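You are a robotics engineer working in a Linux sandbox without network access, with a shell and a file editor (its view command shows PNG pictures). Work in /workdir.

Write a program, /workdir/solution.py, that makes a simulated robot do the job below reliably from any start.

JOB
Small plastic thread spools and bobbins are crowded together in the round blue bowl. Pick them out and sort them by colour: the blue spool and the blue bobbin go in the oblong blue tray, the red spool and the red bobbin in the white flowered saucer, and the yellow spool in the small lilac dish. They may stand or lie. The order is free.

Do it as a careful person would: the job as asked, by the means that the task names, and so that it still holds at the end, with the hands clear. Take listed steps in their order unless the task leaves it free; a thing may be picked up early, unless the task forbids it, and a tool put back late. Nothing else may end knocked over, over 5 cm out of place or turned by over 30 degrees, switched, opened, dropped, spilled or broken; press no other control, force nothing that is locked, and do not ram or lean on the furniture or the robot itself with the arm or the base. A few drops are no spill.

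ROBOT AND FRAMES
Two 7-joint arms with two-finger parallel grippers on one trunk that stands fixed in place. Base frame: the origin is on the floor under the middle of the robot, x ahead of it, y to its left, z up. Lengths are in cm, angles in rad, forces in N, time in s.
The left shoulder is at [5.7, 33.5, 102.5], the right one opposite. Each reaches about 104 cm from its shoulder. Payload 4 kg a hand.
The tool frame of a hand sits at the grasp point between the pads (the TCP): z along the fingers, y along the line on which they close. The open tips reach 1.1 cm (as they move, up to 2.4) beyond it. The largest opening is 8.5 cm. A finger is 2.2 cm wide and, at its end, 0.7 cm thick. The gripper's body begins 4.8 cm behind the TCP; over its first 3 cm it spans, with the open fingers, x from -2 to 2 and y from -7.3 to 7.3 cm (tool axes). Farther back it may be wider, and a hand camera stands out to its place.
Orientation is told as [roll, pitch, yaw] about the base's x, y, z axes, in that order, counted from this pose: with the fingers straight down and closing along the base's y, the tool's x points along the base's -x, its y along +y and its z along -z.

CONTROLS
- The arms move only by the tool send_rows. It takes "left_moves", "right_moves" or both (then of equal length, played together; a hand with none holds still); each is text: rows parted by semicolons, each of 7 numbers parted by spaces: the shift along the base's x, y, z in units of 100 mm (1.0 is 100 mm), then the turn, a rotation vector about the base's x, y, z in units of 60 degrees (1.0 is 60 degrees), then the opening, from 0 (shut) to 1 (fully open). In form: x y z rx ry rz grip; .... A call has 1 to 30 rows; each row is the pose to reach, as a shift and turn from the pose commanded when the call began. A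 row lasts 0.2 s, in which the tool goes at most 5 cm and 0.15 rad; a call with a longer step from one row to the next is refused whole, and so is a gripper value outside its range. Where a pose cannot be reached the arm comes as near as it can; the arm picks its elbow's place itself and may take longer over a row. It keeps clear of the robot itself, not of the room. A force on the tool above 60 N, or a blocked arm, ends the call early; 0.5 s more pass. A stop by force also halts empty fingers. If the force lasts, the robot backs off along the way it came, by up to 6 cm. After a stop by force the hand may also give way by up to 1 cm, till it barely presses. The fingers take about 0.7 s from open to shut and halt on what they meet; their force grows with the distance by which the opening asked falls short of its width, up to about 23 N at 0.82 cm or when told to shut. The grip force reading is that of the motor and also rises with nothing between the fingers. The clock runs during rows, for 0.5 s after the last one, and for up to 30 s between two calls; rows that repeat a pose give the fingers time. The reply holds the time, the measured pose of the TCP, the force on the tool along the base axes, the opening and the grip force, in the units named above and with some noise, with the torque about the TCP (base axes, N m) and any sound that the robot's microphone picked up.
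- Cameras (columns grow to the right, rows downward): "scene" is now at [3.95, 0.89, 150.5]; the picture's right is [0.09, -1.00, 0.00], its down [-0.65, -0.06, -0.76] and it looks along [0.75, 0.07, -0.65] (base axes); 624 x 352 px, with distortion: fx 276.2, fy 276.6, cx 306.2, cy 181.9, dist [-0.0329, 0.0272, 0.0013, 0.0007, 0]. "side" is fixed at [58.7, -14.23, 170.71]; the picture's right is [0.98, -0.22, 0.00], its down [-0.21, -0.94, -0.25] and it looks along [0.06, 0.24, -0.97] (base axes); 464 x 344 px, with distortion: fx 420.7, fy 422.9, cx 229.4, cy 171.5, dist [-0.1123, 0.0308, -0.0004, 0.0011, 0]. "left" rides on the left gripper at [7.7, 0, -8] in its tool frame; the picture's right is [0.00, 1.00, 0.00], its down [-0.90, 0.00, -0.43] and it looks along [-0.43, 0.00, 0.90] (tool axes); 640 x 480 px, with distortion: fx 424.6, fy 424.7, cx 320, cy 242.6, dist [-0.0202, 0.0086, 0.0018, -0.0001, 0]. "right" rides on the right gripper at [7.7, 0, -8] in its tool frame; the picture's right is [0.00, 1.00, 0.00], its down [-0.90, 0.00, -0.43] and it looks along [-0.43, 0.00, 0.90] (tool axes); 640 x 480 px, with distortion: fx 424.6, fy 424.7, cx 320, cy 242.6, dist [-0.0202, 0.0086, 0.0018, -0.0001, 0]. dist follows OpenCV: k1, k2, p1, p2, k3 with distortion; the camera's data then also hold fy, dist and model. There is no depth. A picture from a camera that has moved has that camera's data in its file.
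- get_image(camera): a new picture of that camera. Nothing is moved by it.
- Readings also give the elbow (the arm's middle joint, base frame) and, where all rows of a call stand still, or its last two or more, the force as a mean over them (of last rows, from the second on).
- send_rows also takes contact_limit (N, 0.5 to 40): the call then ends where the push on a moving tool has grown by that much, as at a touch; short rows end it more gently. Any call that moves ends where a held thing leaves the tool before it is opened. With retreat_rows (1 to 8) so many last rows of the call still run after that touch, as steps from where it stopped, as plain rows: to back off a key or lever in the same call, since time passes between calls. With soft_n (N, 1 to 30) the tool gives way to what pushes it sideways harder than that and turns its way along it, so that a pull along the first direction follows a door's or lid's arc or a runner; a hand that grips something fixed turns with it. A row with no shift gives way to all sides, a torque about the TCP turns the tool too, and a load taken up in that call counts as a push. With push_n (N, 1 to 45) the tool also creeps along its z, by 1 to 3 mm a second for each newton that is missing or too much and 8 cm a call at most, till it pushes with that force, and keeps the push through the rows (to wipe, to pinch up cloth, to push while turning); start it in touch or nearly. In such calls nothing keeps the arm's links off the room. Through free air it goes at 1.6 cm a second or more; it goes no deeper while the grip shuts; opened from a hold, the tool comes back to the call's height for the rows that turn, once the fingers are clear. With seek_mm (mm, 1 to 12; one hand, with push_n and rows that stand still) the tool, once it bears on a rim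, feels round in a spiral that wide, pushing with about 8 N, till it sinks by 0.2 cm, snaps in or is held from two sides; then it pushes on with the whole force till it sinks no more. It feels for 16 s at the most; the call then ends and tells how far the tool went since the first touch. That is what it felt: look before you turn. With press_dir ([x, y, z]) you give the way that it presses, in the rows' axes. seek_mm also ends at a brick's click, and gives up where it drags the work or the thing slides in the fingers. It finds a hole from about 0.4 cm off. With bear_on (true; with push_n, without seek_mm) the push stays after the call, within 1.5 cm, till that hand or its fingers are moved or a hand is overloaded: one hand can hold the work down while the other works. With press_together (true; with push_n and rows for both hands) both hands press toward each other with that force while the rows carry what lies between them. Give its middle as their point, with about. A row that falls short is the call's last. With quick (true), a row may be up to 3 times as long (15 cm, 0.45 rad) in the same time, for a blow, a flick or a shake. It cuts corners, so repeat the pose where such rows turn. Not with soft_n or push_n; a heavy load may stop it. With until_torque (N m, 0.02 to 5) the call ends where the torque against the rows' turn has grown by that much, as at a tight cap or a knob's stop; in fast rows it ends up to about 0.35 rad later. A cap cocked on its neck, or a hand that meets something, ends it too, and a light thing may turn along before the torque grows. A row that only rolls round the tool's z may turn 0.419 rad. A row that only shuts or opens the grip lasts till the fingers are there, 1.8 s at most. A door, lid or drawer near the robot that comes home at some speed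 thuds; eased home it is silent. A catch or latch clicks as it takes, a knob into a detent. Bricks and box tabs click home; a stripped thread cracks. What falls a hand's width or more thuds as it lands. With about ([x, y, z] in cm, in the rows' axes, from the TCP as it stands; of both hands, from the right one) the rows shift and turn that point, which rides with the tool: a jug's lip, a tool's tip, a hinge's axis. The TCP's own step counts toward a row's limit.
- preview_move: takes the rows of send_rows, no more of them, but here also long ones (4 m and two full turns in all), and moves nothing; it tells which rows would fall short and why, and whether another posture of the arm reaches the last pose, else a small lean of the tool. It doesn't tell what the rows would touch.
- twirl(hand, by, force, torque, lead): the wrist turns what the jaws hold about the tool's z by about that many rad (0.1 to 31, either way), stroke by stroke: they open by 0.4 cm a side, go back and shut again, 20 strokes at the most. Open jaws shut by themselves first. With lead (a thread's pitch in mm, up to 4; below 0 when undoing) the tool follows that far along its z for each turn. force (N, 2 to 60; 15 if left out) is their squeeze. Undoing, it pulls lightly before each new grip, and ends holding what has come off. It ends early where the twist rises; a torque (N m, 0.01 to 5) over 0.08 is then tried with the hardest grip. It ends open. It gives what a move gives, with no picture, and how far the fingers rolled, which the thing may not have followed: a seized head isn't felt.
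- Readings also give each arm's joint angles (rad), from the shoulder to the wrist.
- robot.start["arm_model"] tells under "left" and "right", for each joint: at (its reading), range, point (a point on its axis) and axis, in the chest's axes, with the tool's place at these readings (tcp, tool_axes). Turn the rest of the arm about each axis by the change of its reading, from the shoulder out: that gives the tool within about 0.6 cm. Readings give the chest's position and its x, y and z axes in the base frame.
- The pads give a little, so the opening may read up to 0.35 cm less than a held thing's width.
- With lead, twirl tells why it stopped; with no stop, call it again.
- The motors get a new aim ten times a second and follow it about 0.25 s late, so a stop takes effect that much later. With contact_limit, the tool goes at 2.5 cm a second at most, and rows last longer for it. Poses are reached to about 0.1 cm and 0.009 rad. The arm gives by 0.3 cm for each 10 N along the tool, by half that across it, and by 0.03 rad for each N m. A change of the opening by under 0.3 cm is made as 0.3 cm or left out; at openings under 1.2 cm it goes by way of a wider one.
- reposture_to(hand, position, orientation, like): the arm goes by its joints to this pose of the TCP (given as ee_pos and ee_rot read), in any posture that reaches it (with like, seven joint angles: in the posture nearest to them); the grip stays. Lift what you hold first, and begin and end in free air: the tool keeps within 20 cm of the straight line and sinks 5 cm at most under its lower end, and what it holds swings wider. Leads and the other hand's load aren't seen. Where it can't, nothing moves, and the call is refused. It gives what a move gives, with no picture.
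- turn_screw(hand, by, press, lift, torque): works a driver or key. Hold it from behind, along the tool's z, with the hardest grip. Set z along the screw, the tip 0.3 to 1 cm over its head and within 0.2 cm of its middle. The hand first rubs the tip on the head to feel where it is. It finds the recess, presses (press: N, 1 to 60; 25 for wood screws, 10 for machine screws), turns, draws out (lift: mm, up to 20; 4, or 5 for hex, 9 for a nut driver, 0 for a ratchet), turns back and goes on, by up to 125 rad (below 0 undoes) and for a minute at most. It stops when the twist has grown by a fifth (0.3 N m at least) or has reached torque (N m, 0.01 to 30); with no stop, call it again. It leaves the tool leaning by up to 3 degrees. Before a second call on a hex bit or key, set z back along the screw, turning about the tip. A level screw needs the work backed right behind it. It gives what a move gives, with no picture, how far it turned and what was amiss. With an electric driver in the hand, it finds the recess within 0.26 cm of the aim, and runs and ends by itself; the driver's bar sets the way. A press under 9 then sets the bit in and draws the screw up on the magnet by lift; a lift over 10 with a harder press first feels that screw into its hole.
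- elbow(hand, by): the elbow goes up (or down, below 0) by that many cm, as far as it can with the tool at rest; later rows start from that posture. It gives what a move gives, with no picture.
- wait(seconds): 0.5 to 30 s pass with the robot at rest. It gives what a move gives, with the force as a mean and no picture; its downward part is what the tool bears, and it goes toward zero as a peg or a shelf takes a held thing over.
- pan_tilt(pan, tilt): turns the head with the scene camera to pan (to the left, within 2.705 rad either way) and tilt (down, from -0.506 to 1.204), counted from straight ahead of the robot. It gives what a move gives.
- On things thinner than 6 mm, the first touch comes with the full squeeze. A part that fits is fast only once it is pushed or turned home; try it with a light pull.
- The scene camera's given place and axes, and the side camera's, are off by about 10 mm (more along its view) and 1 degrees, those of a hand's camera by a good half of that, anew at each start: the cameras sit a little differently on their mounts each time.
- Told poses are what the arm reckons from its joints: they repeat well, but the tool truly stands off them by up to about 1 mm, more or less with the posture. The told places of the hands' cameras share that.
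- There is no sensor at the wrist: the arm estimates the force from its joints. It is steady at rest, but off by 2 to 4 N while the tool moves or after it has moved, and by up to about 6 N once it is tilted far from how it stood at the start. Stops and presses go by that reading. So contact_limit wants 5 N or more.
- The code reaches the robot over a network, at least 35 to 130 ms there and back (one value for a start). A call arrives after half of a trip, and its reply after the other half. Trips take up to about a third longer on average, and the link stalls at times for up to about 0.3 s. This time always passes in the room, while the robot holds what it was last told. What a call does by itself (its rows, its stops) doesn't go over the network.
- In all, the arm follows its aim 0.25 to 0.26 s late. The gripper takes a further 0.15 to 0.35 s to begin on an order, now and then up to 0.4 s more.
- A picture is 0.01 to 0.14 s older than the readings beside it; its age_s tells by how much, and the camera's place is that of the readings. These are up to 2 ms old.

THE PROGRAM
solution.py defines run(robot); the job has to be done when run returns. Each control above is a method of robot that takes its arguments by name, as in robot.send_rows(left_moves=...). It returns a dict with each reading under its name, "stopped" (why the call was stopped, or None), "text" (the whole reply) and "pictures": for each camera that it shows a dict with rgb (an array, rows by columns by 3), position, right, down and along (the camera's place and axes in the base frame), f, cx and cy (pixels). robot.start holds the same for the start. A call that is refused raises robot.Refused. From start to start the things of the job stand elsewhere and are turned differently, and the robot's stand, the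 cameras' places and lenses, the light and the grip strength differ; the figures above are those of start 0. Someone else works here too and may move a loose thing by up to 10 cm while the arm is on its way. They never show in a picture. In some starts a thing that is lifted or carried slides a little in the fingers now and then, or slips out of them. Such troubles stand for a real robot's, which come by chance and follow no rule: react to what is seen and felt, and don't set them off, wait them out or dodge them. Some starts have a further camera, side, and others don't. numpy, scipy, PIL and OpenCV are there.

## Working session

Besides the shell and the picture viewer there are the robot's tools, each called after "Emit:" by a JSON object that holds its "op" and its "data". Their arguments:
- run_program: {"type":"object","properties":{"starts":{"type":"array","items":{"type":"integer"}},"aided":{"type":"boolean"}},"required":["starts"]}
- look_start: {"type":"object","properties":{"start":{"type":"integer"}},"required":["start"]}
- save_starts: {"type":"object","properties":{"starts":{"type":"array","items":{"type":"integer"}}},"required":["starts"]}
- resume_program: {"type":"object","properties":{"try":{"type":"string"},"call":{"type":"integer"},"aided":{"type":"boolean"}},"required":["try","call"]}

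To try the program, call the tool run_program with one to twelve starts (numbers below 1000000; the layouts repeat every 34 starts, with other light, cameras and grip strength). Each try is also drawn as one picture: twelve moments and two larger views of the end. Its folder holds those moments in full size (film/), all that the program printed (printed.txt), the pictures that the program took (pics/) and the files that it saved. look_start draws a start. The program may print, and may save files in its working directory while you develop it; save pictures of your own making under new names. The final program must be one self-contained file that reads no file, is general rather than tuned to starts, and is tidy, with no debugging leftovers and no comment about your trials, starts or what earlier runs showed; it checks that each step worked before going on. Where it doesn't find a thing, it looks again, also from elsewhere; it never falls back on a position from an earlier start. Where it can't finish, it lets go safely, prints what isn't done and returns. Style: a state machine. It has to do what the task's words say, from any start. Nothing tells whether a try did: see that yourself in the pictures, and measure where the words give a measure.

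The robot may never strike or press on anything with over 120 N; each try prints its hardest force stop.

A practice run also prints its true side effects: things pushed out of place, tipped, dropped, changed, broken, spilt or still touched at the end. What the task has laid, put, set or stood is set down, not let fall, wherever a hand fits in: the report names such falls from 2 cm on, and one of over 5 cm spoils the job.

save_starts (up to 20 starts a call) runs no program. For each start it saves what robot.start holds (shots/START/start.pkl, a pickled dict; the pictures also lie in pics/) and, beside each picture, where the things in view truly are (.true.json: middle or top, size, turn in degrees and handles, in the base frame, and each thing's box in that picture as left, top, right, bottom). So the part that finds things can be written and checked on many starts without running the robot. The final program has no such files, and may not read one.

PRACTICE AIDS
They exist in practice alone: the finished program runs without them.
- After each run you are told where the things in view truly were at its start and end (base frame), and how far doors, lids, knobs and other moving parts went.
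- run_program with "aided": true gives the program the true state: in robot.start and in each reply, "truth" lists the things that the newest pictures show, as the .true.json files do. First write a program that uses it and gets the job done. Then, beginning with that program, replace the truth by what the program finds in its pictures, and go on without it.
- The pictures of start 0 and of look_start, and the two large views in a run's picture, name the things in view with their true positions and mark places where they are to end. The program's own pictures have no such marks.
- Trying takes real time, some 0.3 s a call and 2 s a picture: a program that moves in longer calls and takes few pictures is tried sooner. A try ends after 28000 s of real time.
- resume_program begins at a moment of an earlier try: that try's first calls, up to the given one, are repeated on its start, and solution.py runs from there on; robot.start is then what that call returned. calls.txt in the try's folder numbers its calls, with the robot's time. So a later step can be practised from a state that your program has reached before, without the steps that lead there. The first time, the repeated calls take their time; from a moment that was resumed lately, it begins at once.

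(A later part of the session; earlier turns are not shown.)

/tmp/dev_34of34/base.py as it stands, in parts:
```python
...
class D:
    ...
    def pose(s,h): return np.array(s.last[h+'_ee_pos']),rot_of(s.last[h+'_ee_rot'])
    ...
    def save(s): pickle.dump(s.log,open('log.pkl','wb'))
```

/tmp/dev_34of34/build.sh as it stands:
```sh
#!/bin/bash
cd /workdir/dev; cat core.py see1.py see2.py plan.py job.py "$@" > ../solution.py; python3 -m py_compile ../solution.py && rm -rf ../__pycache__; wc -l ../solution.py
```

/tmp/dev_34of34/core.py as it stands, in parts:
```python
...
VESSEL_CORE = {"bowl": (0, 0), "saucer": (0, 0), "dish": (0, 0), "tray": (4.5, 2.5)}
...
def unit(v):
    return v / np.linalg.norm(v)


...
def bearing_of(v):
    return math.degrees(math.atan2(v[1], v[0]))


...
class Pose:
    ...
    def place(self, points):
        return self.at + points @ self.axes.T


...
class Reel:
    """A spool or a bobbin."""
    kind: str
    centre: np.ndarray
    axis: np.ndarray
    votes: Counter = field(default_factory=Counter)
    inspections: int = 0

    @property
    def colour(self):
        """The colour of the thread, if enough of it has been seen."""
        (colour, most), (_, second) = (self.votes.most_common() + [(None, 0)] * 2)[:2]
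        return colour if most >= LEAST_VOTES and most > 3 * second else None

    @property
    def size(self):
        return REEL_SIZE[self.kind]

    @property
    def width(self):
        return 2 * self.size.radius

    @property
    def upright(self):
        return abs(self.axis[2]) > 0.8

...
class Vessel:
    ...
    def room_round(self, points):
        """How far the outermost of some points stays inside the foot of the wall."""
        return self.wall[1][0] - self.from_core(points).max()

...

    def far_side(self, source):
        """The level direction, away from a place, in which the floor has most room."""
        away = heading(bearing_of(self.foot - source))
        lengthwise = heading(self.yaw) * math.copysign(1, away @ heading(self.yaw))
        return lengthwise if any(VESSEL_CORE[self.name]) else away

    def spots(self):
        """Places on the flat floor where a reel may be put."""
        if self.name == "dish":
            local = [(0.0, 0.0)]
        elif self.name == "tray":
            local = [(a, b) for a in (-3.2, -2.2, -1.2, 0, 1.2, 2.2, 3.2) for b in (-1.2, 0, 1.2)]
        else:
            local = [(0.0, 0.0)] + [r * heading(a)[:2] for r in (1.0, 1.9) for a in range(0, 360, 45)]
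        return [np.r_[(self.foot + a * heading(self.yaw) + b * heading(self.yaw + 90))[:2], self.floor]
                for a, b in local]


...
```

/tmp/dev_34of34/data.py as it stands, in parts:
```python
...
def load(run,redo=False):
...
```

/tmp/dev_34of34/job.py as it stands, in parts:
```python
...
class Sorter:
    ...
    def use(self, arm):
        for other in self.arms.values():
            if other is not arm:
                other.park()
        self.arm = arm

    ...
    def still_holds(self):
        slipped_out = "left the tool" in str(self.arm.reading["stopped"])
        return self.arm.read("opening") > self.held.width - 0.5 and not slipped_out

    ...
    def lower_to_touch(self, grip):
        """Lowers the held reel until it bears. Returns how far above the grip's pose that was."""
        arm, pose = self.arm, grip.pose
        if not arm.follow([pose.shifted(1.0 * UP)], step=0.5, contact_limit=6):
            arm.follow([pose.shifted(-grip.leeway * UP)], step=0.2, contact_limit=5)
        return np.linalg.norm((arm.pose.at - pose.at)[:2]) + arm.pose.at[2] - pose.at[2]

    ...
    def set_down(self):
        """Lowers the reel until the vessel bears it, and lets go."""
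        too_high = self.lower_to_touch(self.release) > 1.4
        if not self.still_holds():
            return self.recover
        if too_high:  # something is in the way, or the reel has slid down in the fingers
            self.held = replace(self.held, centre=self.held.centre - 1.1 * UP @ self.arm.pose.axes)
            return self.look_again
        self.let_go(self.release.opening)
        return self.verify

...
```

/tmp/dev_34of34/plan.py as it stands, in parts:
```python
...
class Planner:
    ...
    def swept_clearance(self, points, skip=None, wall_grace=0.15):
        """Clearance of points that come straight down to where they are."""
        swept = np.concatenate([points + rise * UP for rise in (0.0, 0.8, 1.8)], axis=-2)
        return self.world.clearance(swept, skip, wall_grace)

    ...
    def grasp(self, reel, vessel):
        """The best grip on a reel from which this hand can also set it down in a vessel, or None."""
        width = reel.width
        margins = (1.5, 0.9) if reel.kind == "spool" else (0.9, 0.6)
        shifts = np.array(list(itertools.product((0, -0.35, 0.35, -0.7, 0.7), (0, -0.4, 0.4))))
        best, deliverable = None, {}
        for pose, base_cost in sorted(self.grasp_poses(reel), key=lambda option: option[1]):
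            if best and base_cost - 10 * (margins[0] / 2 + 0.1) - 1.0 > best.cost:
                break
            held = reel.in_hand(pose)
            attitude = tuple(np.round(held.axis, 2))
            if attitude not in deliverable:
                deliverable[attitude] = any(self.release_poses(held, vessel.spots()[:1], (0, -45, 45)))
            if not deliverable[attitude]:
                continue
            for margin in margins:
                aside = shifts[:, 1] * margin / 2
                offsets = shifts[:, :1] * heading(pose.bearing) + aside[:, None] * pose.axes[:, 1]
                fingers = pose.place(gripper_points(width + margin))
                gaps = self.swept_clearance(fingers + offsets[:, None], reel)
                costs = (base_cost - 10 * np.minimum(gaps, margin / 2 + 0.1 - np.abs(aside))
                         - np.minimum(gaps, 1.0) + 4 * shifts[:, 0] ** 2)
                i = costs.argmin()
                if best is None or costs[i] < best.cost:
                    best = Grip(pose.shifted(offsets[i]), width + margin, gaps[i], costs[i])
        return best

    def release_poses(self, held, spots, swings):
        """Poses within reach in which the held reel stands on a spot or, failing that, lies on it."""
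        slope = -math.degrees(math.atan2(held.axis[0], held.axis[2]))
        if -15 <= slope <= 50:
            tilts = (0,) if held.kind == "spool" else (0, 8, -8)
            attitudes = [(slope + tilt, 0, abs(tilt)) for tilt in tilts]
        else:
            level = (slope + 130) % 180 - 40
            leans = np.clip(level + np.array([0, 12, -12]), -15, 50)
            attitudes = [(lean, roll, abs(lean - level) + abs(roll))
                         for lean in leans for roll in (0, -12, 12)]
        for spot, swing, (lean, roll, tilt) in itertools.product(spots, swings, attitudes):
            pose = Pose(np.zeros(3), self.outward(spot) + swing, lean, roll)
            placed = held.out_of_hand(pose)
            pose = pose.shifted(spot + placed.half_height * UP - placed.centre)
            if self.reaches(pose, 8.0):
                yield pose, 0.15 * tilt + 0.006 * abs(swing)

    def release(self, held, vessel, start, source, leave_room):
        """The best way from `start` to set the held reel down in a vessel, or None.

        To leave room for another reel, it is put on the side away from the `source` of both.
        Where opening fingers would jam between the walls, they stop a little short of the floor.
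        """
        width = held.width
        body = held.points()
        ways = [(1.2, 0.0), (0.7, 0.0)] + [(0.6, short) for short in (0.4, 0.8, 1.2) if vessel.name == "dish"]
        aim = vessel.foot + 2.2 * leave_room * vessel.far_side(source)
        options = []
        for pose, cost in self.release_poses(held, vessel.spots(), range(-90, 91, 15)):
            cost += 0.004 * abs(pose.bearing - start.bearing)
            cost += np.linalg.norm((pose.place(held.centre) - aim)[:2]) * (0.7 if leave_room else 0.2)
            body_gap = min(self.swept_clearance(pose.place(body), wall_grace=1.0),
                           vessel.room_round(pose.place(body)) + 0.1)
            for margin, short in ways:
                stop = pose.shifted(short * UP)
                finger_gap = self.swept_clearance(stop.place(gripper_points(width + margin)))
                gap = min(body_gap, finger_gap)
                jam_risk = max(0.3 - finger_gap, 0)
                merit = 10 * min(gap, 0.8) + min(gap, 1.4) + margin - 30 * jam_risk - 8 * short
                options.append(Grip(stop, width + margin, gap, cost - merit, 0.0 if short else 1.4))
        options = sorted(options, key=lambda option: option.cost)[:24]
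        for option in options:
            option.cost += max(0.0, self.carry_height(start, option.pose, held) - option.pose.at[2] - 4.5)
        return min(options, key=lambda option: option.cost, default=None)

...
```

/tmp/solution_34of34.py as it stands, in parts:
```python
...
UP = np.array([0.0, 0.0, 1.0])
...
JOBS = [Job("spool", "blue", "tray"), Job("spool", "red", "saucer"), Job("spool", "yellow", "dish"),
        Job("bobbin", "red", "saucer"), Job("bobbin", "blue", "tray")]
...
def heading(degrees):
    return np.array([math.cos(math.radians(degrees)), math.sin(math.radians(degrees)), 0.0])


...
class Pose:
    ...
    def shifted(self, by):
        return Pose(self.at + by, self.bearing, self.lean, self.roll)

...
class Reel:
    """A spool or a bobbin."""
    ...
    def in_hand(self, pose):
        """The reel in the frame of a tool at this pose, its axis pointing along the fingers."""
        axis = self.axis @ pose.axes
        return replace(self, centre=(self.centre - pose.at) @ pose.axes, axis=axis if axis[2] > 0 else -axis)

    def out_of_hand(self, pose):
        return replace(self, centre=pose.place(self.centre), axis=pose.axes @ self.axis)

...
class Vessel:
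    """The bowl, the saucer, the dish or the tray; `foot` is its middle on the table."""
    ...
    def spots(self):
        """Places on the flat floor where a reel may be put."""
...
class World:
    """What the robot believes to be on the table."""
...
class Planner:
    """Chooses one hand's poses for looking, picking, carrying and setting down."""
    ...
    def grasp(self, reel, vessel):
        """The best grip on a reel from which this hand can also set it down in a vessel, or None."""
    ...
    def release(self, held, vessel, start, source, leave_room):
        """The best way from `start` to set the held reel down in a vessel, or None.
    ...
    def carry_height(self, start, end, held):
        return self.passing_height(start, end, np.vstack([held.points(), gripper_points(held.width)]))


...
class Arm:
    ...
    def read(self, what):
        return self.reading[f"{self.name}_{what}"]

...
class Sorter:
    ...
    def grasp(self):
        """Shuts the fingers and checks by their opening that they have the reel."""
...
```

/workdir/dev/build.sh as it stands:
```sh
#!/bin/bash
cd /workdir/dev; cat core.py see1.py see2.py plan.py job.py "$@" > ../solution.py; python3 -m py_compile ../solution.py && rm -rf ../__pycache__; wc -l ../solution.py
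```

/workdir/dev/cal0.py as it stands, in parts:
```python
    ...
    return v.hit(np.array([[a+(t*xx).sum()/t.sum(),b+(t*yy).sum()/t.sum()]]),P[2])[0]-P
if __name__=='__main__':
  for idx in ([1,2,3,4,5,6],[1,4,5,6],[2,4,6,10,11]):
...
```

```bash
cd /workdir; cat dev/data.py | head -40; ls shots | wc -l; ls shots | tr '\n' ' '; ls shots/5 shots/5/pics; python3 -c "
import json;print(json.dumps(json.load(open('shots/5/pics/000_scene.true.json')))[:1500])"; nproc
```

```text
import pickle,os,sys,glob,time
src=''.join(open('/workdir/dev/'+f).read() for f in os.environ.get('PARTS','core.py see1.py see2.py plan.py job.py').split() if os.path.exists('/workdir/dev/'+f))
open('/tmp/parts.py','w').write(src)
exec(compile(src,'/tmp/parts.py','exec'))
np.set_printoptions(precision=2,suppress=True,linewidth=200)
NAMES={'button bowl':'bowl','flowered saucer':'saucer','lilac dish':'dish','bobbin tray':'tray'}
def mkview(e,lens):
    return View(e['pic'],lens,Pose(**e['pose']),e['opening'])
def load(run,redo=False):
    L=pickle.load(open(run+'/log.pkl','rb')); f='/tmp/'+os.path.basename(run)+'.cal2'
    if redo or not os.path.exists(f):
        lens={h:Lens() for h in HANDS}; t=time.time()
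        vs=[mkview(e,lens[e['hand']]) for e in L if e['tag'] in('survey','cal')]
        z0=table_height(vs[0],vs[1]); t1=time.time()-t
        z=calibrate(vs,np.array([68,0,z0]))
        print(run,round(z0,1),z and round(z,2),[(np.degrees(l.mount[:3]),l.mount[3:],l.gain) for l in lens.values()],round(t1,1),round(time.time()-t-t1,1))
        pickle.dump(({h:l.__dict__ for h,l in lens.items()},z),open(f,'wb'))
    C,z=pickle.load(open(f,'rb'))
    return L,{h:Lens(**c) for h,c in C.items()},z
def true_world(L,z):
    W=World(z)
    for e in L:
        for t in e['truth']:
            if t['name'] in NAMES and 'centre' in t and NAMES[t['name']] not in W.vessels:
                n=NAMES[t['name']]; W.vessels[n]=Vessel(n,np.r_[t['centre'][:2],z],t['yaw']+90)
    return W
def true_reels(e): return [(t['name'].split()[1],np.array(t['centre']),t) for t in e['truth'] if t['name'] in('thread spool','wound bobbin') and 'centre' in t]
def load3(run):
    L=pickle.load(open(run+'/log.pkl','rb')); C,z=pickle.load(open(run+'/cal.pkl','rb'))
    return L,{h:Lens(**c) for h,c in C.items()},z
40
0 1 10 11 12 13 14 15 16 17 18 19 2 20 21 22 23 24 25 26 27 28 29 3 30 31 32 33 34 35 36 37 38 39 4 5 6 7 8 9 shots/5:
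pics
start.pkl

shots/5/pics:
000_left.json
000_left.png
000_left.true.json
000_right.json
000_right.png
000_right.true.json
000_scene.json
000_scene.png
000_scene.true.json
000_side.json
000_side.png
000_side.true.json
{"time_s": 0.0, "things": [{"name": "thread spool", "centre": [64.4, 2.1, 78.1], "size": [2.7, 2.7, 5.5], "yaw": -90.0, "tilt": 0, "foot_top_z": [75.4, 80.9], "box": [325, 193, 332, 206]}, {"name": "bobbin tray", "top": [70.0, -16.9, 75.2], "size": [6.2, 10.2], "yaw": 155.0}, {"name": "thread spool", "centre": [64.4, 7.5, 78.1], "size": [2.7, 2.7, 5.5], "yaw": -90.0, "tilt": 0, "foot_top_z": [75.4, 80.9], "box": [312, 192, 319, 205]}, {"name": "pin saucer", "top": [64.2, 26.8, 75.6], "size": [8.0, 8.0], "yaw": 166.0}, {"name": "thread spool", "centre": [66.7, 4.8, 78.1], "size": [2.7, 2.7, 5.5], "yaw": -90.0, "tilt": 0, "foot_top_z": [75.4, 80.9], "box": [319, 189, 326, 202]}, {"name": "lilac dish", "top": [77.0, -0.2, 75.4], "size": [4.4, 4.4], "yaw": -90.0}, {"name": "wound bobbin", "centre": [61.5, 3.2, 76.0], "size": [2.0, 2.0, 1.2], "yaw": -90.0, "tilt": 0, "foot_top_z": [75.4, 76.6], "box": [322, 205, 327, 211]}, {"name": "wound bobbin", "centre": [61.5, 6.4, 76.0], "size": [2.0, 2.0, 1.2], "yaw": -90.0, "tilt": 0, "foot_top_z": [75.4, 76.6], "box": [315, 205, 320, 210]}, {"name": "flowered saucer", "centre": [64.2, 26.8, 76.4], "size": [14.8, 14.8, 2.8], "yaw": 166.0, "tilt": 0, "foot_top_z": [75.0, 77.8], "box": [254, 182, 289, 208]}, {"name": "button bowl", "centre": [64.0, 4.8, 76.7], "size": [12.8, 12.5, 3.3], "yaw": -90.0, "tilt": 0, "foot_top_z": [75.0, 78.3], "box": [306, 189, 337, 215]}, {"name": "thread spool", "centre": [77.5, 14.8, 77.7], "size": [2.7, 2.7, 
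2
```

```bash
cd /workdir; cat > /tmp/t_plan.py <<'E'
import json,inspect as I
exec(open('/workdir/dev/data.py').read())
from multiprocessing import Pool
SH={'left':np.array([5.7,33.5,102.5]),'right':np.array([5.7,-33.5,102.5])}
def layout(s):
    T=[]
    for f in glob.glob(f'/workdir/shots/{s}/pics/*scene.true.json')+glob.glob(f'/workdir/shots/{s}/pics/*true.json'): T+=json.load(open(f))['things']
    z=74.87; W=World(z); g=lambda n:next(t for t in T if t['name']==n and 'top' in t)
    s1=np.array(next(t for t in T if t['name']=='thread spool')['centre']); b=np.r_[s1[:2]+(-.4,2.7),z]
    W.vessels['bowl']=Vessel('bowl',b)
    for n,k in (('tray','bobbin tray'),('saucer','pin saucer'),('dish','lilac dish')):
        W.vessels[n]=Vessel(n,np.r_[g(k)['top'][:2],z],g(k)['yaw']+90 if n=='tray' else 0)
    R=[Reel('spool',b+(x,y,3.15),UP) for x,y in ((.4,-2.7),(.4,2.7),(2.7,0))]+[Reel('bobbin',b+(-2.5,y,1.0),UP) for y in (1.6,-1.6)]
    W.reels=R+[Reel('spool',b+(13.5,10,2.75),UP)]
    return W,R
def one(a):
    s,v=a; rng=np.random.default_rng(100*s+v); W,R=layout(s); out=[]
    if v:
        W.vessels['tray'].yaw=rng.uniform(0,180)
        for n in ('tray','saucer'):
            for _ in range(50):
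                old=W.vessels[n].foot; new=old+heading(rng.uniform(0,360))*rng.uniform(0,4)
                if all(np.linalg.norm(new-o.foot)>min(np.linalg.norm(old-o.foot),14) for o in W.vessels.values() if o.name!=n): W.vessels[n].foot=new; break
    for job,r in zip(JOBS,R):
        if v and r.kind=='bobbin' and rng.random()<.5:
            for _ in range(50):
                c=W.vessels['bowl'].foot+heading(rng.uniform(0,360))*rng.uniform(0,3.6)+UP
                if all(o is r or np.linalg.norm((o.centre-c)[:2])>2.3 for o in W.reels): r.centre=c; break
        V=W.vessels[job.vessel]; more=job.kind=='spool' and job.vessel!='dish'; opts=[]; t=time.process_time()
        for h,sh in SH.items():
            P=Planner(W,sh); g=P.grasp(r,V)
            if g: opts.append((g.clearance<=.1,g.cost+.1*np.linalg.norm(V.foot-sh),h,P,g))
        t=time.process_time()-t
        if not opts: out.append([s,v,JOBS.index(job),-9,0,-9,0,0,t,0]); W.reels.remove(r); continue
        _,_,h,P,g=min(opts,key=lambda o:o[:2]); W.reels.remove(r); held=r.in_hand(g.pose); held=replace(held,centre=held.centre*(1,0,1))
        st=g.pose.shifted(4*UP); t2=time.process_time(); rel=P.release(held,V,st,g.pose.at,more); t2=time.process_time()-t2
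        if not rel: out.append([s,v,JOBS.index(job),g.clearance,g.pose.lean,-9,0,0,t,t2]); continue
        o=held.out_of_hand(rel.pose); W.reels.append(o)
        out.append([s,v,JOBS.index(job),g.clearance,g.pose.lean,rel.clearance,np.linalg.norm((o.centre-V.foot)[:2]),P.carry_height(st,rel.pose,held)-rel.pose.at[2],t,t2])
    return out
if __name__=='__main__':
    with Pool(2) as p: A=np.array(sum(p.map(one,[(s,v) for s in range(34) for v in range(int(sys.argv[1]))]),[]))
    np.save(sys.argv[2],A)
    for j in range(5):
        B=A[A[:,2]==j]; print(tuple(JOBS[j]),'cols: grip clr, lean, release clr, off-centre, carry h, cpu, cpu; rows 0/5/50/95/100 %'); print(np.percentile(B[:,3:],[0,5,50,95,100],axis=0))
    print('tight:'); print(A[(A[:,5]<.25)|(A[:,3]<.15)][:,:8])
E
export OMP_NUM_THREADS=1 OPENBLAS_NUM_THREADS=1; time python3 /tmp/t_plan.py 4 /tmp/before.npy
```

```text
('spool', 'blue', 'tray') cols: grip clr, lean, release clr, off-centre, carry h, cpu, cpu; rows 0/5/50/95/100 %
[[ 0.82  5.    0.79  0.    6.3   0.35  0.11]
 [ 0.82  5.    0.8   2.2   6.3   0.5   0.13]
 [ 0.82  5.    0.8   2.2   6.3   0.95  0.21]
 [ 0.89 25.    0.8   2.2   6.3   1.81  0.25]
 [ 0.89 25.    0.8   2.2   6.3   2.    0.26]]
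('spool', 'red', 'saucer') cols: grip clr, lean, release clr, off-centre, carry h, cpu, cpu; rows 0/5/50/95/100 %
[[ 0.82  5.    1.75  1.9   6.3   0.41  0.13]
 [ 0.82  5.    1.75  1.9   6.3   0.48  0.14]
 [ 0.82  5.    1.75  1.9   6.3   0.82  0.19]
 [ 0.89 25.    1.75  1.9   6.3   1.7   0.21]
 [ 0.89 25.    1.8   1.9   6.3   2.06  0.23]]
('spool', 'yellow', 'dish') cols: grip clr, lean, release clr, off-centre, carry h, cpu, cpu; rows 0/5/50/95/100 %
[[ 0.99 10.    0.79  0.    6.5   0.07  0.01]
 [ 0.99 15.    0.79  0.    6.5   0.07  0.01]
 [ 1.01 25.    0.8   0.    6.5   0.1   0.04]
 [ 1.04 30.    0.82  0.    6.5   0.12  0.06]
 [ 1.07 35.    0.82  0.    6.5   0.13  0.07]]
('bobbin', 'red', 'saucer') cols: grip clr, lean, release clr, off-centre, carry h, cpu, cpu; rows 0/5/50/95/100 %
[[ 0.2  -5.    0.47  1.9   3.9   0.04  0.27]
 [ 0.29  0.    0.54  1.9   3.9   0.06  0.39]
 [ 0.35  5.    0.61  1.9   3.9   0.4   0.48]
 [ 1.12 20.    0.76  1.9   5.1   0.88  0.56]
 [ 1.3  30.    0.82  1.9   5.1   1.    0.64]]
('bobbin', 'blue', 'tray') cols: grip clr, lean, release clr, off-centre, carry h, cpu, cpu; rows 0/5/50/95/100 %
[[ 0.35 -5.   -0.44  1.2   4.3   0.03  0.17]
 [ 0.54 -5.   -0.07  1.2   4.3   0.04  0.22]
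 [ 0.59  0.    0.65  2.2   4.3   0.19  0.43]
 [ 2.   15.    0.7   3.2   5.71  0.38  0.6 ]
 [ 2.   35.    0.7   3.2   6.31  0.66  0.67]]
tight:
[[ 0.    1.    4.    0.75  0.    0.1   2.51  4.31]
 [ 3.    1.    4.    0.45 10.   -0.44  2.2   6.31]
 [ 3.    3.    4.    0.75  0.   -0.44  2.2   6.31]
 [ 6.    0.    4.    0.75  0.    0.18  2.51  4.31]
 [ 6.    2.    4.    0.75  0.   -0.44  2.2   6.31]
 [14.    2.    4.    1.4   5.   -0.44  2.2   6.31]
 [15.    1.    4.    0.54  5.   -0.44  2.2   6.31]
 [19.    3.    4.    0.75  0.    0.05  2.51  4.31]
 [23.    3.    4.    0.9  10.    0.14  2.51  4.31]
 [24.    0.    4.    0.75  0.   -0.44  2.2   6.31]
 [24.    2.    4.    0.75  0.   -0.44  2.2   6.31]]
real	4m48.273s
user	9m13.794s
sys	0m0.214s
```

```bash
cd /workdir; python3 - <<'E'
p='/workdir/dev/plan.py'; s=open(p).read()
s=s.replace('''        best, deliverable = None, {}
''','''        best, missed = None, {}
''')
s=s.replace('''            if attitude not in deliverable:
                deliverable[attitude] = any(self.release_poses(held, vessel.spots()[:1], (0, -45, 45)))
            if not deliverable[attitude]:
                continue
''','''            if attitude not in missed:
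                missed[attitude] = self.share_out_of_reach(held, vessel)
            if missed[attitude] == 1:
                continue
''')
s=s.replace('''                         - np.minimum(gaps, 1.0) + 4 * shifts[:, 0] ** 2)
''','''                         - np.minimum(gaps, 1.0) + 4 * shifts[:, 0] ** 2 + 8 * missed[attitude])
''')
s=s.replace('''    def release(self, held, vessel, start, source, leave_room):
''','''    def share_out_of_reach(self, held, vessel):
        """The share of a vessel's spots on which the reel, held as it is, cannot be set down."""
        return np.mean([not any(self.release_poses(held, [spot], (0, -45, 45))) for spot in vessel.spots()])

    def release(self, held, vessel, start, source, leave_room):
''')
open(p,'w').write(s)
t=open('/tmp/t_plan.py').read()
t=t.replace("    for job,r in zip(JOBS,R):\n","    for job,r in zip(JOBS,R):\n        if os.environ.get('TRAY') and job.vessel!='tray': W.reels.remove(r); continue\n")
t=t.replace("for j in range(5):","for j in np.unique(A[:,2]).astype(int):")
t=t.replace("    print('tight:')","    B=A[A[:,2]==4]; print('bobbin carried high:',(B[:,7]>5).mean(),'off-centre>2.6:',(B[:,6]>2.6).mean())\n    print('tight:')")
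open('/tmp/t_plan.py','w').write(t)
E
export OMP_NUM_THREADS=1 OPENBLAS_NUM_THREADS=1; time TRAY=1 python3 /tmp/t_plan.py 8 /tmp/a1.npy
```

```text
('spool', 'blue', 'tray') cols: grip clr, lean, release clr, off-centre, carry h, cpu, cpu; rows 0/5/50/95/100 %
[[ 0.82  5.    0.8   2.2   6.3   0.46  0.14]
 [ 0.82  5.    0.8   2.2   6.3   0.67  0.16]
 [ 0.82 10.    0.8   2.2   6.3   1.29  0.21]
 [ 0.89 25.    0.8   2.2   6.3   2.25  0.25]
 [ 0.89 25.    0.8   2.2   6.3   2.57  0.28]]
('bobbin', 'blue', 'tray') cols: grip clr, lean, release clr, off-centre, carry h, cpu, cpu; rows 0/5/50/95/100 %
[[ 0.4  -5.   -0.44  1.2   4.3   0.04  0.16]
 [ 0.54 -5.    0.36  1.2   4.3   0.1   0.21]
 [ 0.62  5.    0.67  2.2   4.3   0.29  0.41]
 [ 2.   15.    0.7   3.2   4.31  0.49  0.57]
 [ 2.   35.    0.7   3.2   6.31  0.75  0.64]]
bobbin carried high: 0.014705882352941176 off-centre>2.6: 0.15441176470588236
tight:
[[ 3.    1.    4.    1.07 10.   -0.44  2.2   6.31]
 [ 3.    4.    4.    0.54  5.    0.05  2.51  4.31]
 [ 6.    0.    4.    0.75  0.    0.18  2.51  4.31]
 [14.    2.    4.    1.02 10.    0.1   2.51  4.31]
 [17.    1.    4.    0.55 15.   -0.44  2.2   6.31]
 [17.    5.    4.    0.62 10.   -0.44  2.2   6.31]
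 [21.    7.    4.    0.62 10.    0.2   3.2   4.31]]
real	5m14.461s
user	10m20.400s
sys	0m0.221s
```

```bash
cd /workdir; python3 - <<'E'
p='/workdir/dev/core.py'; s=open(p).read()
old=s[s.index("    def far_side(self, source):"):s.index("    def spots(self):")]
new='''    def far_side(self, *places):
        """The level direction, away from some places, in which the floor has most room."""
        away = unit(sum(heading(bearing_of(self.foot - place)) for place in places))
        lengthwise = heading(self.yaw) * math.copysign(1, away @ heading(self.yaw))
        return lengthwise if any(VESSEL_CORE[self.name]) else away

'''
open(p,'w').write(s.replace(old,new))
p='/workdir/dev/plan.py'; s=open(p).read()
s=s.replace("vessel.far_side(source)","vessel.far_side(source, self.shoulder)")
s=s.replace("""To leave room for another reel, it is put on the side away from the `source` of both.""","""To leave room for another reel, it is put on the side away from the arm and the `source` of both.""")
open(p,'w').write(s)
E
export OMP_NUM_THREADS=1 OPENBLAS_NUM_THREADS=1; time TRAY=1 python3 /tmp/t_plan.py 8 /tmp/a2.npy
```

```text
('spool', 'blue', 'tray') cols: grip clr, lean, release clr, off-centre, carry h, cpu, cpu; rows 0/5/50/95/100 %
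[[ 0.82  5.    0.8   2.2   6.3   0.45  0.13]
 [ 0.82  5.    0.8   2.2   6.3   0.69  0.16]
 [ 0.82 10.    0.8   2.2   6.3   1.24  0.21]
 [ 0.89 25.    0.8   2.2   6.3   2.49  0.27]
 [ 0.89 25.    0.8   2.2   6.3   2.8   0.3 ]]
('bobbin', 'blue', 'tray') cols: grip clr, lean, release clr, off-centre, carry h, cpu, cpu; rows 0/5/50/95/100 %
[[ 0.4  -5.   -0.44  1.2   4.3   0.03  0.13]
 [ 0.54 -5.    0.4   1.2   4.3   0.11  0.22]
 [ 0.62  5.    0.67  2.2   4.3   0.29  0.4 ]
 [ 2.   15.    0.7   3.2   5.1   0.54  0.61]
 [ 2.   35.    0.7   3.2   6.31  0.76  0.78]]
bobbin carried high: 0.05514705882352941 off-centre>2.6: 0.125
tight:
[[ 3.    1.    4.    1.07 10.   -0.44  2.2   6.31]
 [ 3.    4.    4.    0.54  5.    0.05  2.51  4.31]
 [ 6.    0.    4.    0.75  0.    0.18  2.51  4.31]
 [14.    2.    4.    1.02 10.    0.1   2.51  4.31]
 [17.    1.    4.    0.55 15.   -0.44  2.2   6.31]
 [17.    5.    4.    0.62 10.   -0.44  2.2   6.31]
 [21.    7.    4.    0.62 10.    0.2   3.2   4.31]]
real	5m20.409s
user	10m27.992s
sys	0m0.291s
```

```bash
cd /workdir; sed -e "s/^if __name__=='__main__':/if False:/" -e "s/        o=held.out_of_hand(rel.pose); W.reels.append(o)/        o=held.out_of_hand(rel.pose); W.reels.append(o); print('  ',job.kind,h,'tray',V.foot,round(V.yaw%180),'local',np.array([(o.centre-V.foot)@heading(V.yaw%180),(o.centre-V.foot)@heading(V.yaw%180+90)]),'swing',round(rel.pose.bearing-P.outward(o.centre)),'lean',round(rel.pose.lean),'grip lean',g.pose.lean,'miss',round(P.share_out_of_reach(held,V),2),'clr',round(rel.clearance,2),'held',held.centre)/" /tmp/t_plan.py > /tmp/t_one.py; cat >> /tmp/t_one.py <<'E'
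for a in eval(sys.argv[1]): print(a); one(a)
E
TRAY=1 python3 /tmp/t_one.py "[(3,1),(3,4),(6,0),(14,2),(17,1),(17,5),(21,7)]"
```

```text
(3, 1)
   spool right tray [ 81.87 -17.87  74.87] 72 local [-2.2 -0. ] swing 0 lean 25 grip lean 25 miss 0.0 clr 0.8 held [-0.72  0.    2.33]
   bobbin right tray [ 81.87 -17.87  74.87] 72 local [-2.2 -0. ] swing 15 lean 18 grip lean 10 miss 0.0 clr -0.44 held [-0.15  0.    2.19]
(3, 4)
   spool right tray [ 79.93 -17.21  74.87] 101 local [-2.2  0. ] swing 0 lean 15 grip lean 15 miss 0.0 clr 0.8 held [-0.78  0.    2.35]
   bobbin right tray [ 79.93 -17.21  74.87] 101 local [2.2 1.2] swing -15 lean 13 grip lean 5 miss 0.0 clr 0.05 held [-0.07 -0.    2.12]
(6, 0)
   spool right tray [ 77.5  -21.6   74.87] 82 local [-2.2 -0. ] swing 0 lean 10 grip lean 10 miss 0.0 clr 0.8 held [-0.3  -0.    2.47]
   bobbin right tray [ 77.5  -21.6   74.87] 82 local [2.2 1.2] swing -45 lean 8 grip lean 0 miss 0.05 clr 0.18 held [-0.35 -0.    2.03]
(14, 2)
   spool right tray [ 80.9  -19.31  74.87] 82 local [-2.2  0. ] swing 0 lean 25 grip lean 25 miss 0.0 clr 0.8 held [-0.72  0.    2.33]
   bobbin right tray [ 80.9  -19.31  74.87] 82 local [2.2 1.2] swing -30 lean 18 grip lean 10 miss 0.0 clr 0.1 held [-0.15  0.    2.19]
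(17, 1)
   spool right tray [ 84.12 -19.5   74.87] 72 local [-2.2  0. ] swing 0 lean 25 grip lean 25 miss 0.0 clr 0.8 held [-0.72  0.    2.33]
   bobbin right tray [ 84.12 -19.5   74.87] 72 local [-2.2  0. ] swing 15 lean 23 grip lean 15 miss 0.0 clr -0.44 held [-0.25 -0.    2.25]
(17, 5)
   spool right tray [ 81.77 -17.8   74.87] 76 local [-2.2 -0. ] swing 0 lean 25 grip lean 25 miss 0.0 clr 0.8 held [-0.72  0.    2.33]
   bobbin right tray [ 81.77 -17.8   74.87] 76 local [-2.2 -0. ] swing 30 lean 18 grip lean 10 miss 0.0 clr -0.44 held [-0.15 -0.    2.19]
(21, 7)
   spool right tray [ 79.86 -18.22  74.87] 64 local [-2.2 -0. ] swing 0 lean 25 grip lean 25 miss 0.0 clr 0.8 held [-0.72  0.    2.33]
   bobbin right tray [ 79.86 -18.22  74.87] 64 local [ 3.2 -0. ] swing 30 lean 18 grip lean 10 miss 0.0 clr 0.2 held [-0.15 -0.    2.19]
```

```bash
cd /workdir; cp /tmp/dev_34of34/core.py dev/core.py; cp /tmp/dev_34of34/plan.py dev/plan.py; python3 - <<'E'
p='/workdir/dev/plan.py'; s=open(p).read()
def rep(a,b):
    global s
    assert s.count(a)==1,a
    s=s.replace(a,b)
rep('''        best, deliverable = None, {}
''','''        best, delivery = None, {}
''')
rep('''            attitude = tuple(np.round(held.axis, 2))
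            if attitude not in deliverable:
                deliverable[attitude] = any(self.release_poses(held, vessel.spots()[:1], (0, -45, 45)))
            if not deliverable[attitude]:
                continue
''','''            attitude = round(held.slope / 5)
            if attitude not in delivery:
                delivery[attitude] = self.delivery_cost(held, vessel, pose)
            if delivery[attitude] is None:
                continue
''')
rep('''                         - np.minimum(gaps, 1.0) + 4 * shifts[:, 0] ** 2)
''','''                         - np.minimum(gaps, 1.0) + 4 * shifts[:, 0] ** 2 + delivery[attitude])
''')
rep('''    def release_poses(self, held, spots, swings):
''','''    def delivery_cost(self, held, vessel, start):
        """What a hold costs at the vessel, in spots out of reach and in lack of room; None if it is no use."""
        missed = [not any(self.release_poses(held, [spot], (0, -45, 45))) for spot in vessel.spots()]
        if all(missed):
            return None
        room = self.release(held, vessel, start, start.at, False).clearance
        return 8 * np.mean(missed) + 10 * max(0.4 - room, 0)

    def release_poses(self, held, spots, swings):
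''')
rep('''        slope = -math.degrees(math.atan2(held.axis[0], held.axis[2]))
        if -15 <= slope <= 50:
            tilts = (0,) if held.kind == "spool" else (0, 8, -8)
            attitudes = [(slope + tilt, 0, abs(tilt)) for tilt in tilts]
        else:
            level = (slope + 130) % 180 - 40
''','''        if -15 <= held.slope <= 50:
            tilts = (0,) if held.kind == "spool" else (0, 8, -8)
            attitudes = [(held.slope + tilt, 0, abs(tilt)) for tilt in tilts]
        else:
            level = (held.slope + 130) % 180 - 40
''')
rep('''            body_gap = min(self.swept_clearance(pose.place(body), wall_grace=1.0),
                           vessel.room_round(pose.place(body)) + 0.1)
''','''            body_gap = self.swept_clearance(pose.place(body), wall_grace=1.0)
            floor_gap = vessel.room_round(pose.place(body)) + 0.1
''')
rep('''                gap = min(body_gap, finger_gap)
                jam_risk = max(0.3 - finger_gap, 0)
''','''                gap = min(body_gap, floor_gap, finger_gap)
                jam_risk = max(0.3 - finger_gap, 0) + max(0.3 - body_gap, 0)
''')
open(p,'w').write(s)
p='/workdir/dev/core.py'; s=open(p).read()
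rep('''    @property
    def half_height(self):
''','''    @property
    def slope(self):
        """Of a reel in the hand: the lean of the tool at which it is upright."""
        return -math.degrees(math.atan2(self.axis[0], self.axis[2]))

    @property
    def half_height(self):
''')
open(p,'w').write(s)
p='/workdir/dev/job.py'; s=open(p).read()
rep('''        too_high = self.lower_to_touch(self.release) > 1.4
        if not self.still_holds():
            return self.recover
        if too_high:  # something is in the way, or the reel has slid down in the fingers
            self.held = replace(self.held, centre=self.held.centre - 1.1 * UP @ self.arm.pose.axes)
            return self.look_again
''','''        short = self.lower_to_touch(self.release)
        if not self.still_holds():
            return self.recover
        if 1.4 < short < 3.0:  # little enough for the reel to have slid down in the fingers
            self.held = replace(self.held, centre=self.held.centre - 1.1 * UP @ self.arm.pose.axes)
        if short > 1.4:
            return self.look_again
''')
open(p,'w').write(s)
E
export OMP_NUM_THREADS=1 OPENBLAS_NUM_THREADS=1; sed -i "s/,'miss',round(P.share_out_of_reach(held,V),2)//" /tmp/t_one.py; TRAY=1 python3 /tmp/t_one.py "[(24,0),(3,1),(3,4),(6,0),(14,2),(17,1),(17,5),(21,7)]"; (TRAY=1 python3 /tmp/t_plan.py 8 /tmp/a3.npy > /tmp/a3.txt; python3 /tmp/t_plan.py 4 /tmp/a4.npy > /tmp/a4.txt) > /dev/null 2>&1 &
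sleep 520; cat /tmp/a3.txt
```

```text
(24, 0)
   spool right tray [ 78.4  -19.8   74.87] 16 local [2.2 0. ] swing 0 lean 15 grip lean 15 clr 0.8 held [-0.78  0.    2.35]
   bobbin right tray [ 78.4  -19.8   74.87] 16 local [-1.2 -0. ] swing 0 lean 5 grip lean 5 clr 0.64 held [-0.07 -0.    2.12]
(3, 1)
   spool right tray [ 81.87 -17.87  74.87] 72 local [-2.2 -0. ] swing 0 lean 25 grip lean 25 clr 0.8 held [-0.72  0.    2.33]
   bobbin right tray [ 81.87 -17.87  74.87] 72 local [2.2 1.2] swing -45 lean 20 grip lean 20 clr 0.4 held [-0.35  0.    2.28]
(3, 4)
   spool right tray [ 79.93 -17.21  74.87] 101 local [-2.2  0. ] swing 0 lean 15 grip lean 15 clr 0.8 held [-0.78  0.    2.35]
   bobbin right tray [ 79.93 -17.21  74.87] 101 local [ 2.2 -0. ] swing -45 lean 18 grip lean 10 clr 0.44 held [-0.15 -0.    2.19]
(6, 0)
   spool right tray [ 77.5  -21.6   74.87] 82 local [-2.2 -0. ] swing 0 lean 10 grip lean 10 clr 0.8 held [-0.3  -0.    2.47]
   bobbin right tray [ 77.5  -21.6   74.87] 82 local [3.2 0. ] swing 60 lean 13 grip lean 5 clr 0.5 held [-0.07 -0.    2.12]
(14, 2)
   spool right tray [ 80.9  -19.31  74.87] 82 local [-2.2  0. ] swing 0 lean 25 grip lean 25 clr 0.8 held [-0.72  0.    2.33]
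   bobbin right tray [ 80.9  -19.31  74.87] 82 local [2.2 1.2] swing -30 lean 23 grip lean 15 clr 0.37 held [-0.25 -0.    2.25]
(17, 1)
   spool right tray [ 84.12 -19.5   74.87] 72 local [-2.2  0. ] swing 0 lean 25 grip lean 25 clr 0.8 held [-0.72  0.    2.33]
   bobbin right tray [ 84.12 -19.5   74.87] 72 local [2.2 1.2] swing -45 lean 28 grip lean 20 clr 0.38 held [-0.67 -0.    2.16]
(17, 5)
   spool right tray [ 81.77 -17.8   74.87] 76 local [-2.2 -0. ] swing 0 lean 25 grip lean 25 clr 0.8 held [-0.72  0.    2.33]
   bobbin right tray [ 81.77 -17.8   74.87] 76 local [2.2 1.2] swing -45 lean 23 grip lean 15 clr 0.29 held [-0.25 -0.    2.25]
(21, 7)
   spool right tray [ 79.86 -18.22  74.87] 64 local [-2.2 -0. ] swing 0 lean 25 grip lean 25 clr 0.8 held [-0.72  0.    2.33]
   bobbin right tray [ 79.86 -18.22  74.87] 64 local [ 3.2 -0. ] swing 45 lean 23 grip lean 15 clr 0.4 held [-0.25 -0.    2.25]
```

```bash
sleep 420; cat /tmp/a3.txt; cat /tmp/a4.txt; pgrep -f t_plan | wc -l
```

```text
('spool', 'blue', 'tray') cols: grip clr, lean, release clr, off-centre, carry h, cpu, cpu; rows 0/5/50/95/100 %
[[ 0.82  5.    0.8   2.2   6.3   1.9   0.11]
 [ 0.82  5.    0.8   2.2   6.3   2.59  0.13]
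 [ 0.82 10.    0.8   2.2   6.3   4.22  0.18]
 [ 0.89 25.    0.8   2.2   6.3   6.68  0.21]
 [ 0.89 25.    0.8   2.2   6.3   7.19  0.23]]
('bobbin', 'blue', 'tray') cols: grip clr, lean, release clr, off-centre, carry h, cpu, cpu; rows 0/5/50/95/100 %
[[ 0.4  -5.    0.29  1.2   4.3   0.42  0.13]
 [ 0.54 -5.    0.47  1.2   4.3   0.65  0.16]
 [ 0.62  5.    0.67  2.2   4.3   1.94  0.33]
 [ 2.   20.    0.7   3.2   4.31  3.4   0.47]
 [ 2.   30.    0.7   3.2   5.11  6.48  0.53]]
bobbin carried high: 0.003676470588235294 off-centre>2.6: 0.16176470588235295
tight:
[]
3
```

```bash
for i in $(seq 56); do pgrep -f t_plan.py >/dev/null || break; sleep 10; done; cat /tmp/a4.txt; cat /workdir/dev/drop.py /workdir/dev/shift.py
```

```text
RNG = []
def HOOK(S, name):
    if not RNG:
        RNG.append(np.random.default_rng(int(abs(S.robot.start['left_ee_pos'][0] * 1e4 + S.robot.start['right_ee_pos'][1] * 100)) + SALT))
        RNG.append([JOBS[i] for i in RNG[0].choice(5, NDROP, replace=False, p=[.25, .25, .2, .15, .15])])
    if name == 'carry' and S.job in RNG[1] and S.job[2] in S.world.vessels:
        rng = RNG[0]; RNG[1].remove(S.job); arm = S.arm
        rel = arm.planner.release(S.held, S.world.vessels[S.job[2]], arm.pose, S.grip.pose.at, False)
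        t = rng.choice([0.0, rng.uniform(0, .3), rng.uniform(0, 1), rng.uniform(0, 1)])
        h = arm.planner.carry_height(arm.pose, rel.pose, S.held)
        p = arm.pose.toward(rel.pose, t).at_height(h)
        arm.follow([arm.pose.at_height(h), replace(p, lean=p.lean + rng.uniform(0, 8), roll=rng.uniform(-8, 8))], step=2.0, rest=1)
        arm.set_opening(S.held.width + 1.0)
        arm.rise()
        arm.set_opening(0.0)
        TRACE.append(f'DROP {S.job} t={t:.2f}'); print('drop', S.job[:2], round(t, 2))
        return S.recover
SALT = 1; NDROP = 2


RNG = []
def HOOK(S, name):
    if not RNG:
        RNG.append(np.random.default_rng(int(abs(S.robot.start['left_ee_pos'][0] * 1e4 + S.robot.start['right_ee_pos'][1] * 100)) + SALT))
        RNG.append([(JOBS[i], RNG[0].choice(['carry', 'carry', 'carry', 'approach', 'hover', 'verify'])) for i in RNG[0].choice(5, 3, replace=False)] + [(None, 'check')])
    for job, st in RNG[1]:
        if st == name and (job is None or job == S.job):
            rng = RNG[0]; RNG[1].remove((job, st))
            vn = 'bowl' if st in ('approach', 'hover') else rng.choice(['tray', 'saucer', 'dish']) if job is None else job[2]
            v = S.world.vessels.get(vn)
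            if v is None: return
            for _ in range(100):
                d = rng.uniform(3, 10) * heading(rng.uniform(0, 360))
                w = Vessel(vn, v.foot + d, v.yaw + rng.uniform(-20, 20) * (vn == 'tray'))
                rim = w.foot + np.array([heading(a) * r for a in range(0, 360, 20) for r in np.arange(0, 9, .5)])
                rim = rim[w.from_core(rim) < w.wall[-1][0]]
                if all(o is v or o.from_core(rim).min() > o.wall[-1][0] for o in S.world.vessels.values()) and 58 < w.foot[0] < 88: break
            else: return
            for r in S.world.reels:
                if v.holds(r.centre): r.centre = r.centre + d
            S.world.vessels[vn] = w
            TRACE.append(f'SHIFT {vn} {d.round(1)}'); print('shift', st, job and job[:2], vn, d[:2].round(1))
            return
SALT = 0
```

```bash
for i in $(seq 50); do [ -s /tmp/a4.txt ] && break; sleep 10; done; cat /tmp/a4.txt; cd /workdir; dev/build.sh devlog.py; awk 'length>110' dev/core.py dev/plan.py dev/job.py
```

```text
1531 ../solution.py
        """What a hold costs at the vessel, in spots out of reach and in lack of room; None if it is no use."""
```

```bash
ps aux | grep t_plan | head; ls -la /tmp/a4* /tmp/a3*
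```

```text
agent     7778  0.0  0.0   4148  2556 ?        R    01:15   0:00 grep t_plan
-rw-r--r-- 1 agent agent 43648 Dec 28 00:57 /tmp/a3.npy
-rw-r--r-- 1 agent agent   767 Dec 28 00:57 /tmp/a3.txt
-rw-r--r-- 1 agent agent     0 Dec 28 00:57 /tmp/a4.txt
```

```bash
cd /workdir; sed -i 's/"""What a hold costs at the vessel, in spots out of reach and in lack of room; None if it is no use."""/"""What a hold costs at the vessel, in spots out of reach and lack of room; None if it is no use."""/' dev/plan.py; for i in $(seq 55); do [ -s /tmp/a4.txt ] && break; sleep 10; done; cat /tmp/a4.txt
```

```text
('spool', 'blue', 'tray') cols: grip clr, lean, release clr, off-centre, carry h, cpu, cpu; rows 0/5/50/95/100 %
[[ 0.82  5.    0.8   2.2   6.3   2.55  0.14]
 [ 0.82  5.    0.8   2.2   6.3   3.11  0.15]
 [ 0.82 10.    0.8   2.2   6.3   5.42  0.21]
 [ 0.89 25.    0.8   2.2   6.3   8.01  0.28]
 [ 0.89 25.    0.8   2.2   6.3   8.3   0.34]]
('spool', 'red', 'saucer') cols: grip clr, lean, release clr, off-centre, carry h, cpu, cpu; rows 0/5/50/95/100 %
[[ 0.82  5.    1.75  1.9   6.3   2.59  0.13]
 [ 0.82  5.    1.75  1.9   6.3   3.1   0.14]
 [ 0.82 10.    1.75  1.9   6.3   4.52  0.18]
 [ 0.89 25.    1.75  1.9   6.3   6.9   0.24]
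 [ 0.89 25.    1.8   1.9   6.3   7.46  0.3 ]]
('spool', 'yellow', 'dish') cols: grip clr, lean, release clr, off-centre, carry h, cpu, cpu; rows 0/5/50/95/100 %
[[ 0.99 10.    0.79  0.    6.5   0.18  0.01]
 [ 0.99 15.    0.79  0.    6.5   0.21  0.01]
 [ 1.01 25.    0.8   0.    6.5   0.34  0.04]
 [ 1.04 30.    0.82  0.    6.5   0.49  0.06]
 [ 1.07 35.    0.82  0.    6.5   0.58  0.07]]
('bobbin', 'red', 'saucer') cols: grip clr, lean, release clr, off-centre, carry h, cpu, cpu; rows 0/5/50/95/100 %
[[ 0.2  -5.    0.47  1.9   3.9   0.51  0.23]
 [ 0.29  0.    0.54  1.9   3.9   1.02  0.38]
 [ 0.35  5.    0.61  1.9   3.9   4.76  0.5 ]
 [ 1.12 20.    0.76  1.9   5.1   7.84  0.64]
 [ 1.3  30.    0.82  1.9   5.1   8.32  0.79]]
('bobbin', 'blue', 'tray') cols: grip clr, lean, release clr, off-centre, carry h, cpu, cpu; rows 0/5/50/95/100 %
[[ 0.35 -5.    0.35  1.2   4.3   0.7   0.16]
 [ 0.54 -5.    0.5   1.2   4.3   0.95  0.2 ]
 [ 0.58  5.    0.67  2.2   4.3   2.63  0.42]
 [ 2.   16.25  0.7   3.2   4.31  4.88  0.67]
 [ 2.   35.    0.7   3.2   4.31  7.11  0.83]]
bobbin carried high: 0.0 off-centre>2.6: 0.16911764705882354
tight:
[]
```

```bash
cd /workdir; dev/build.sh devlog.py
```

```text
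1531 ../solution.py
```

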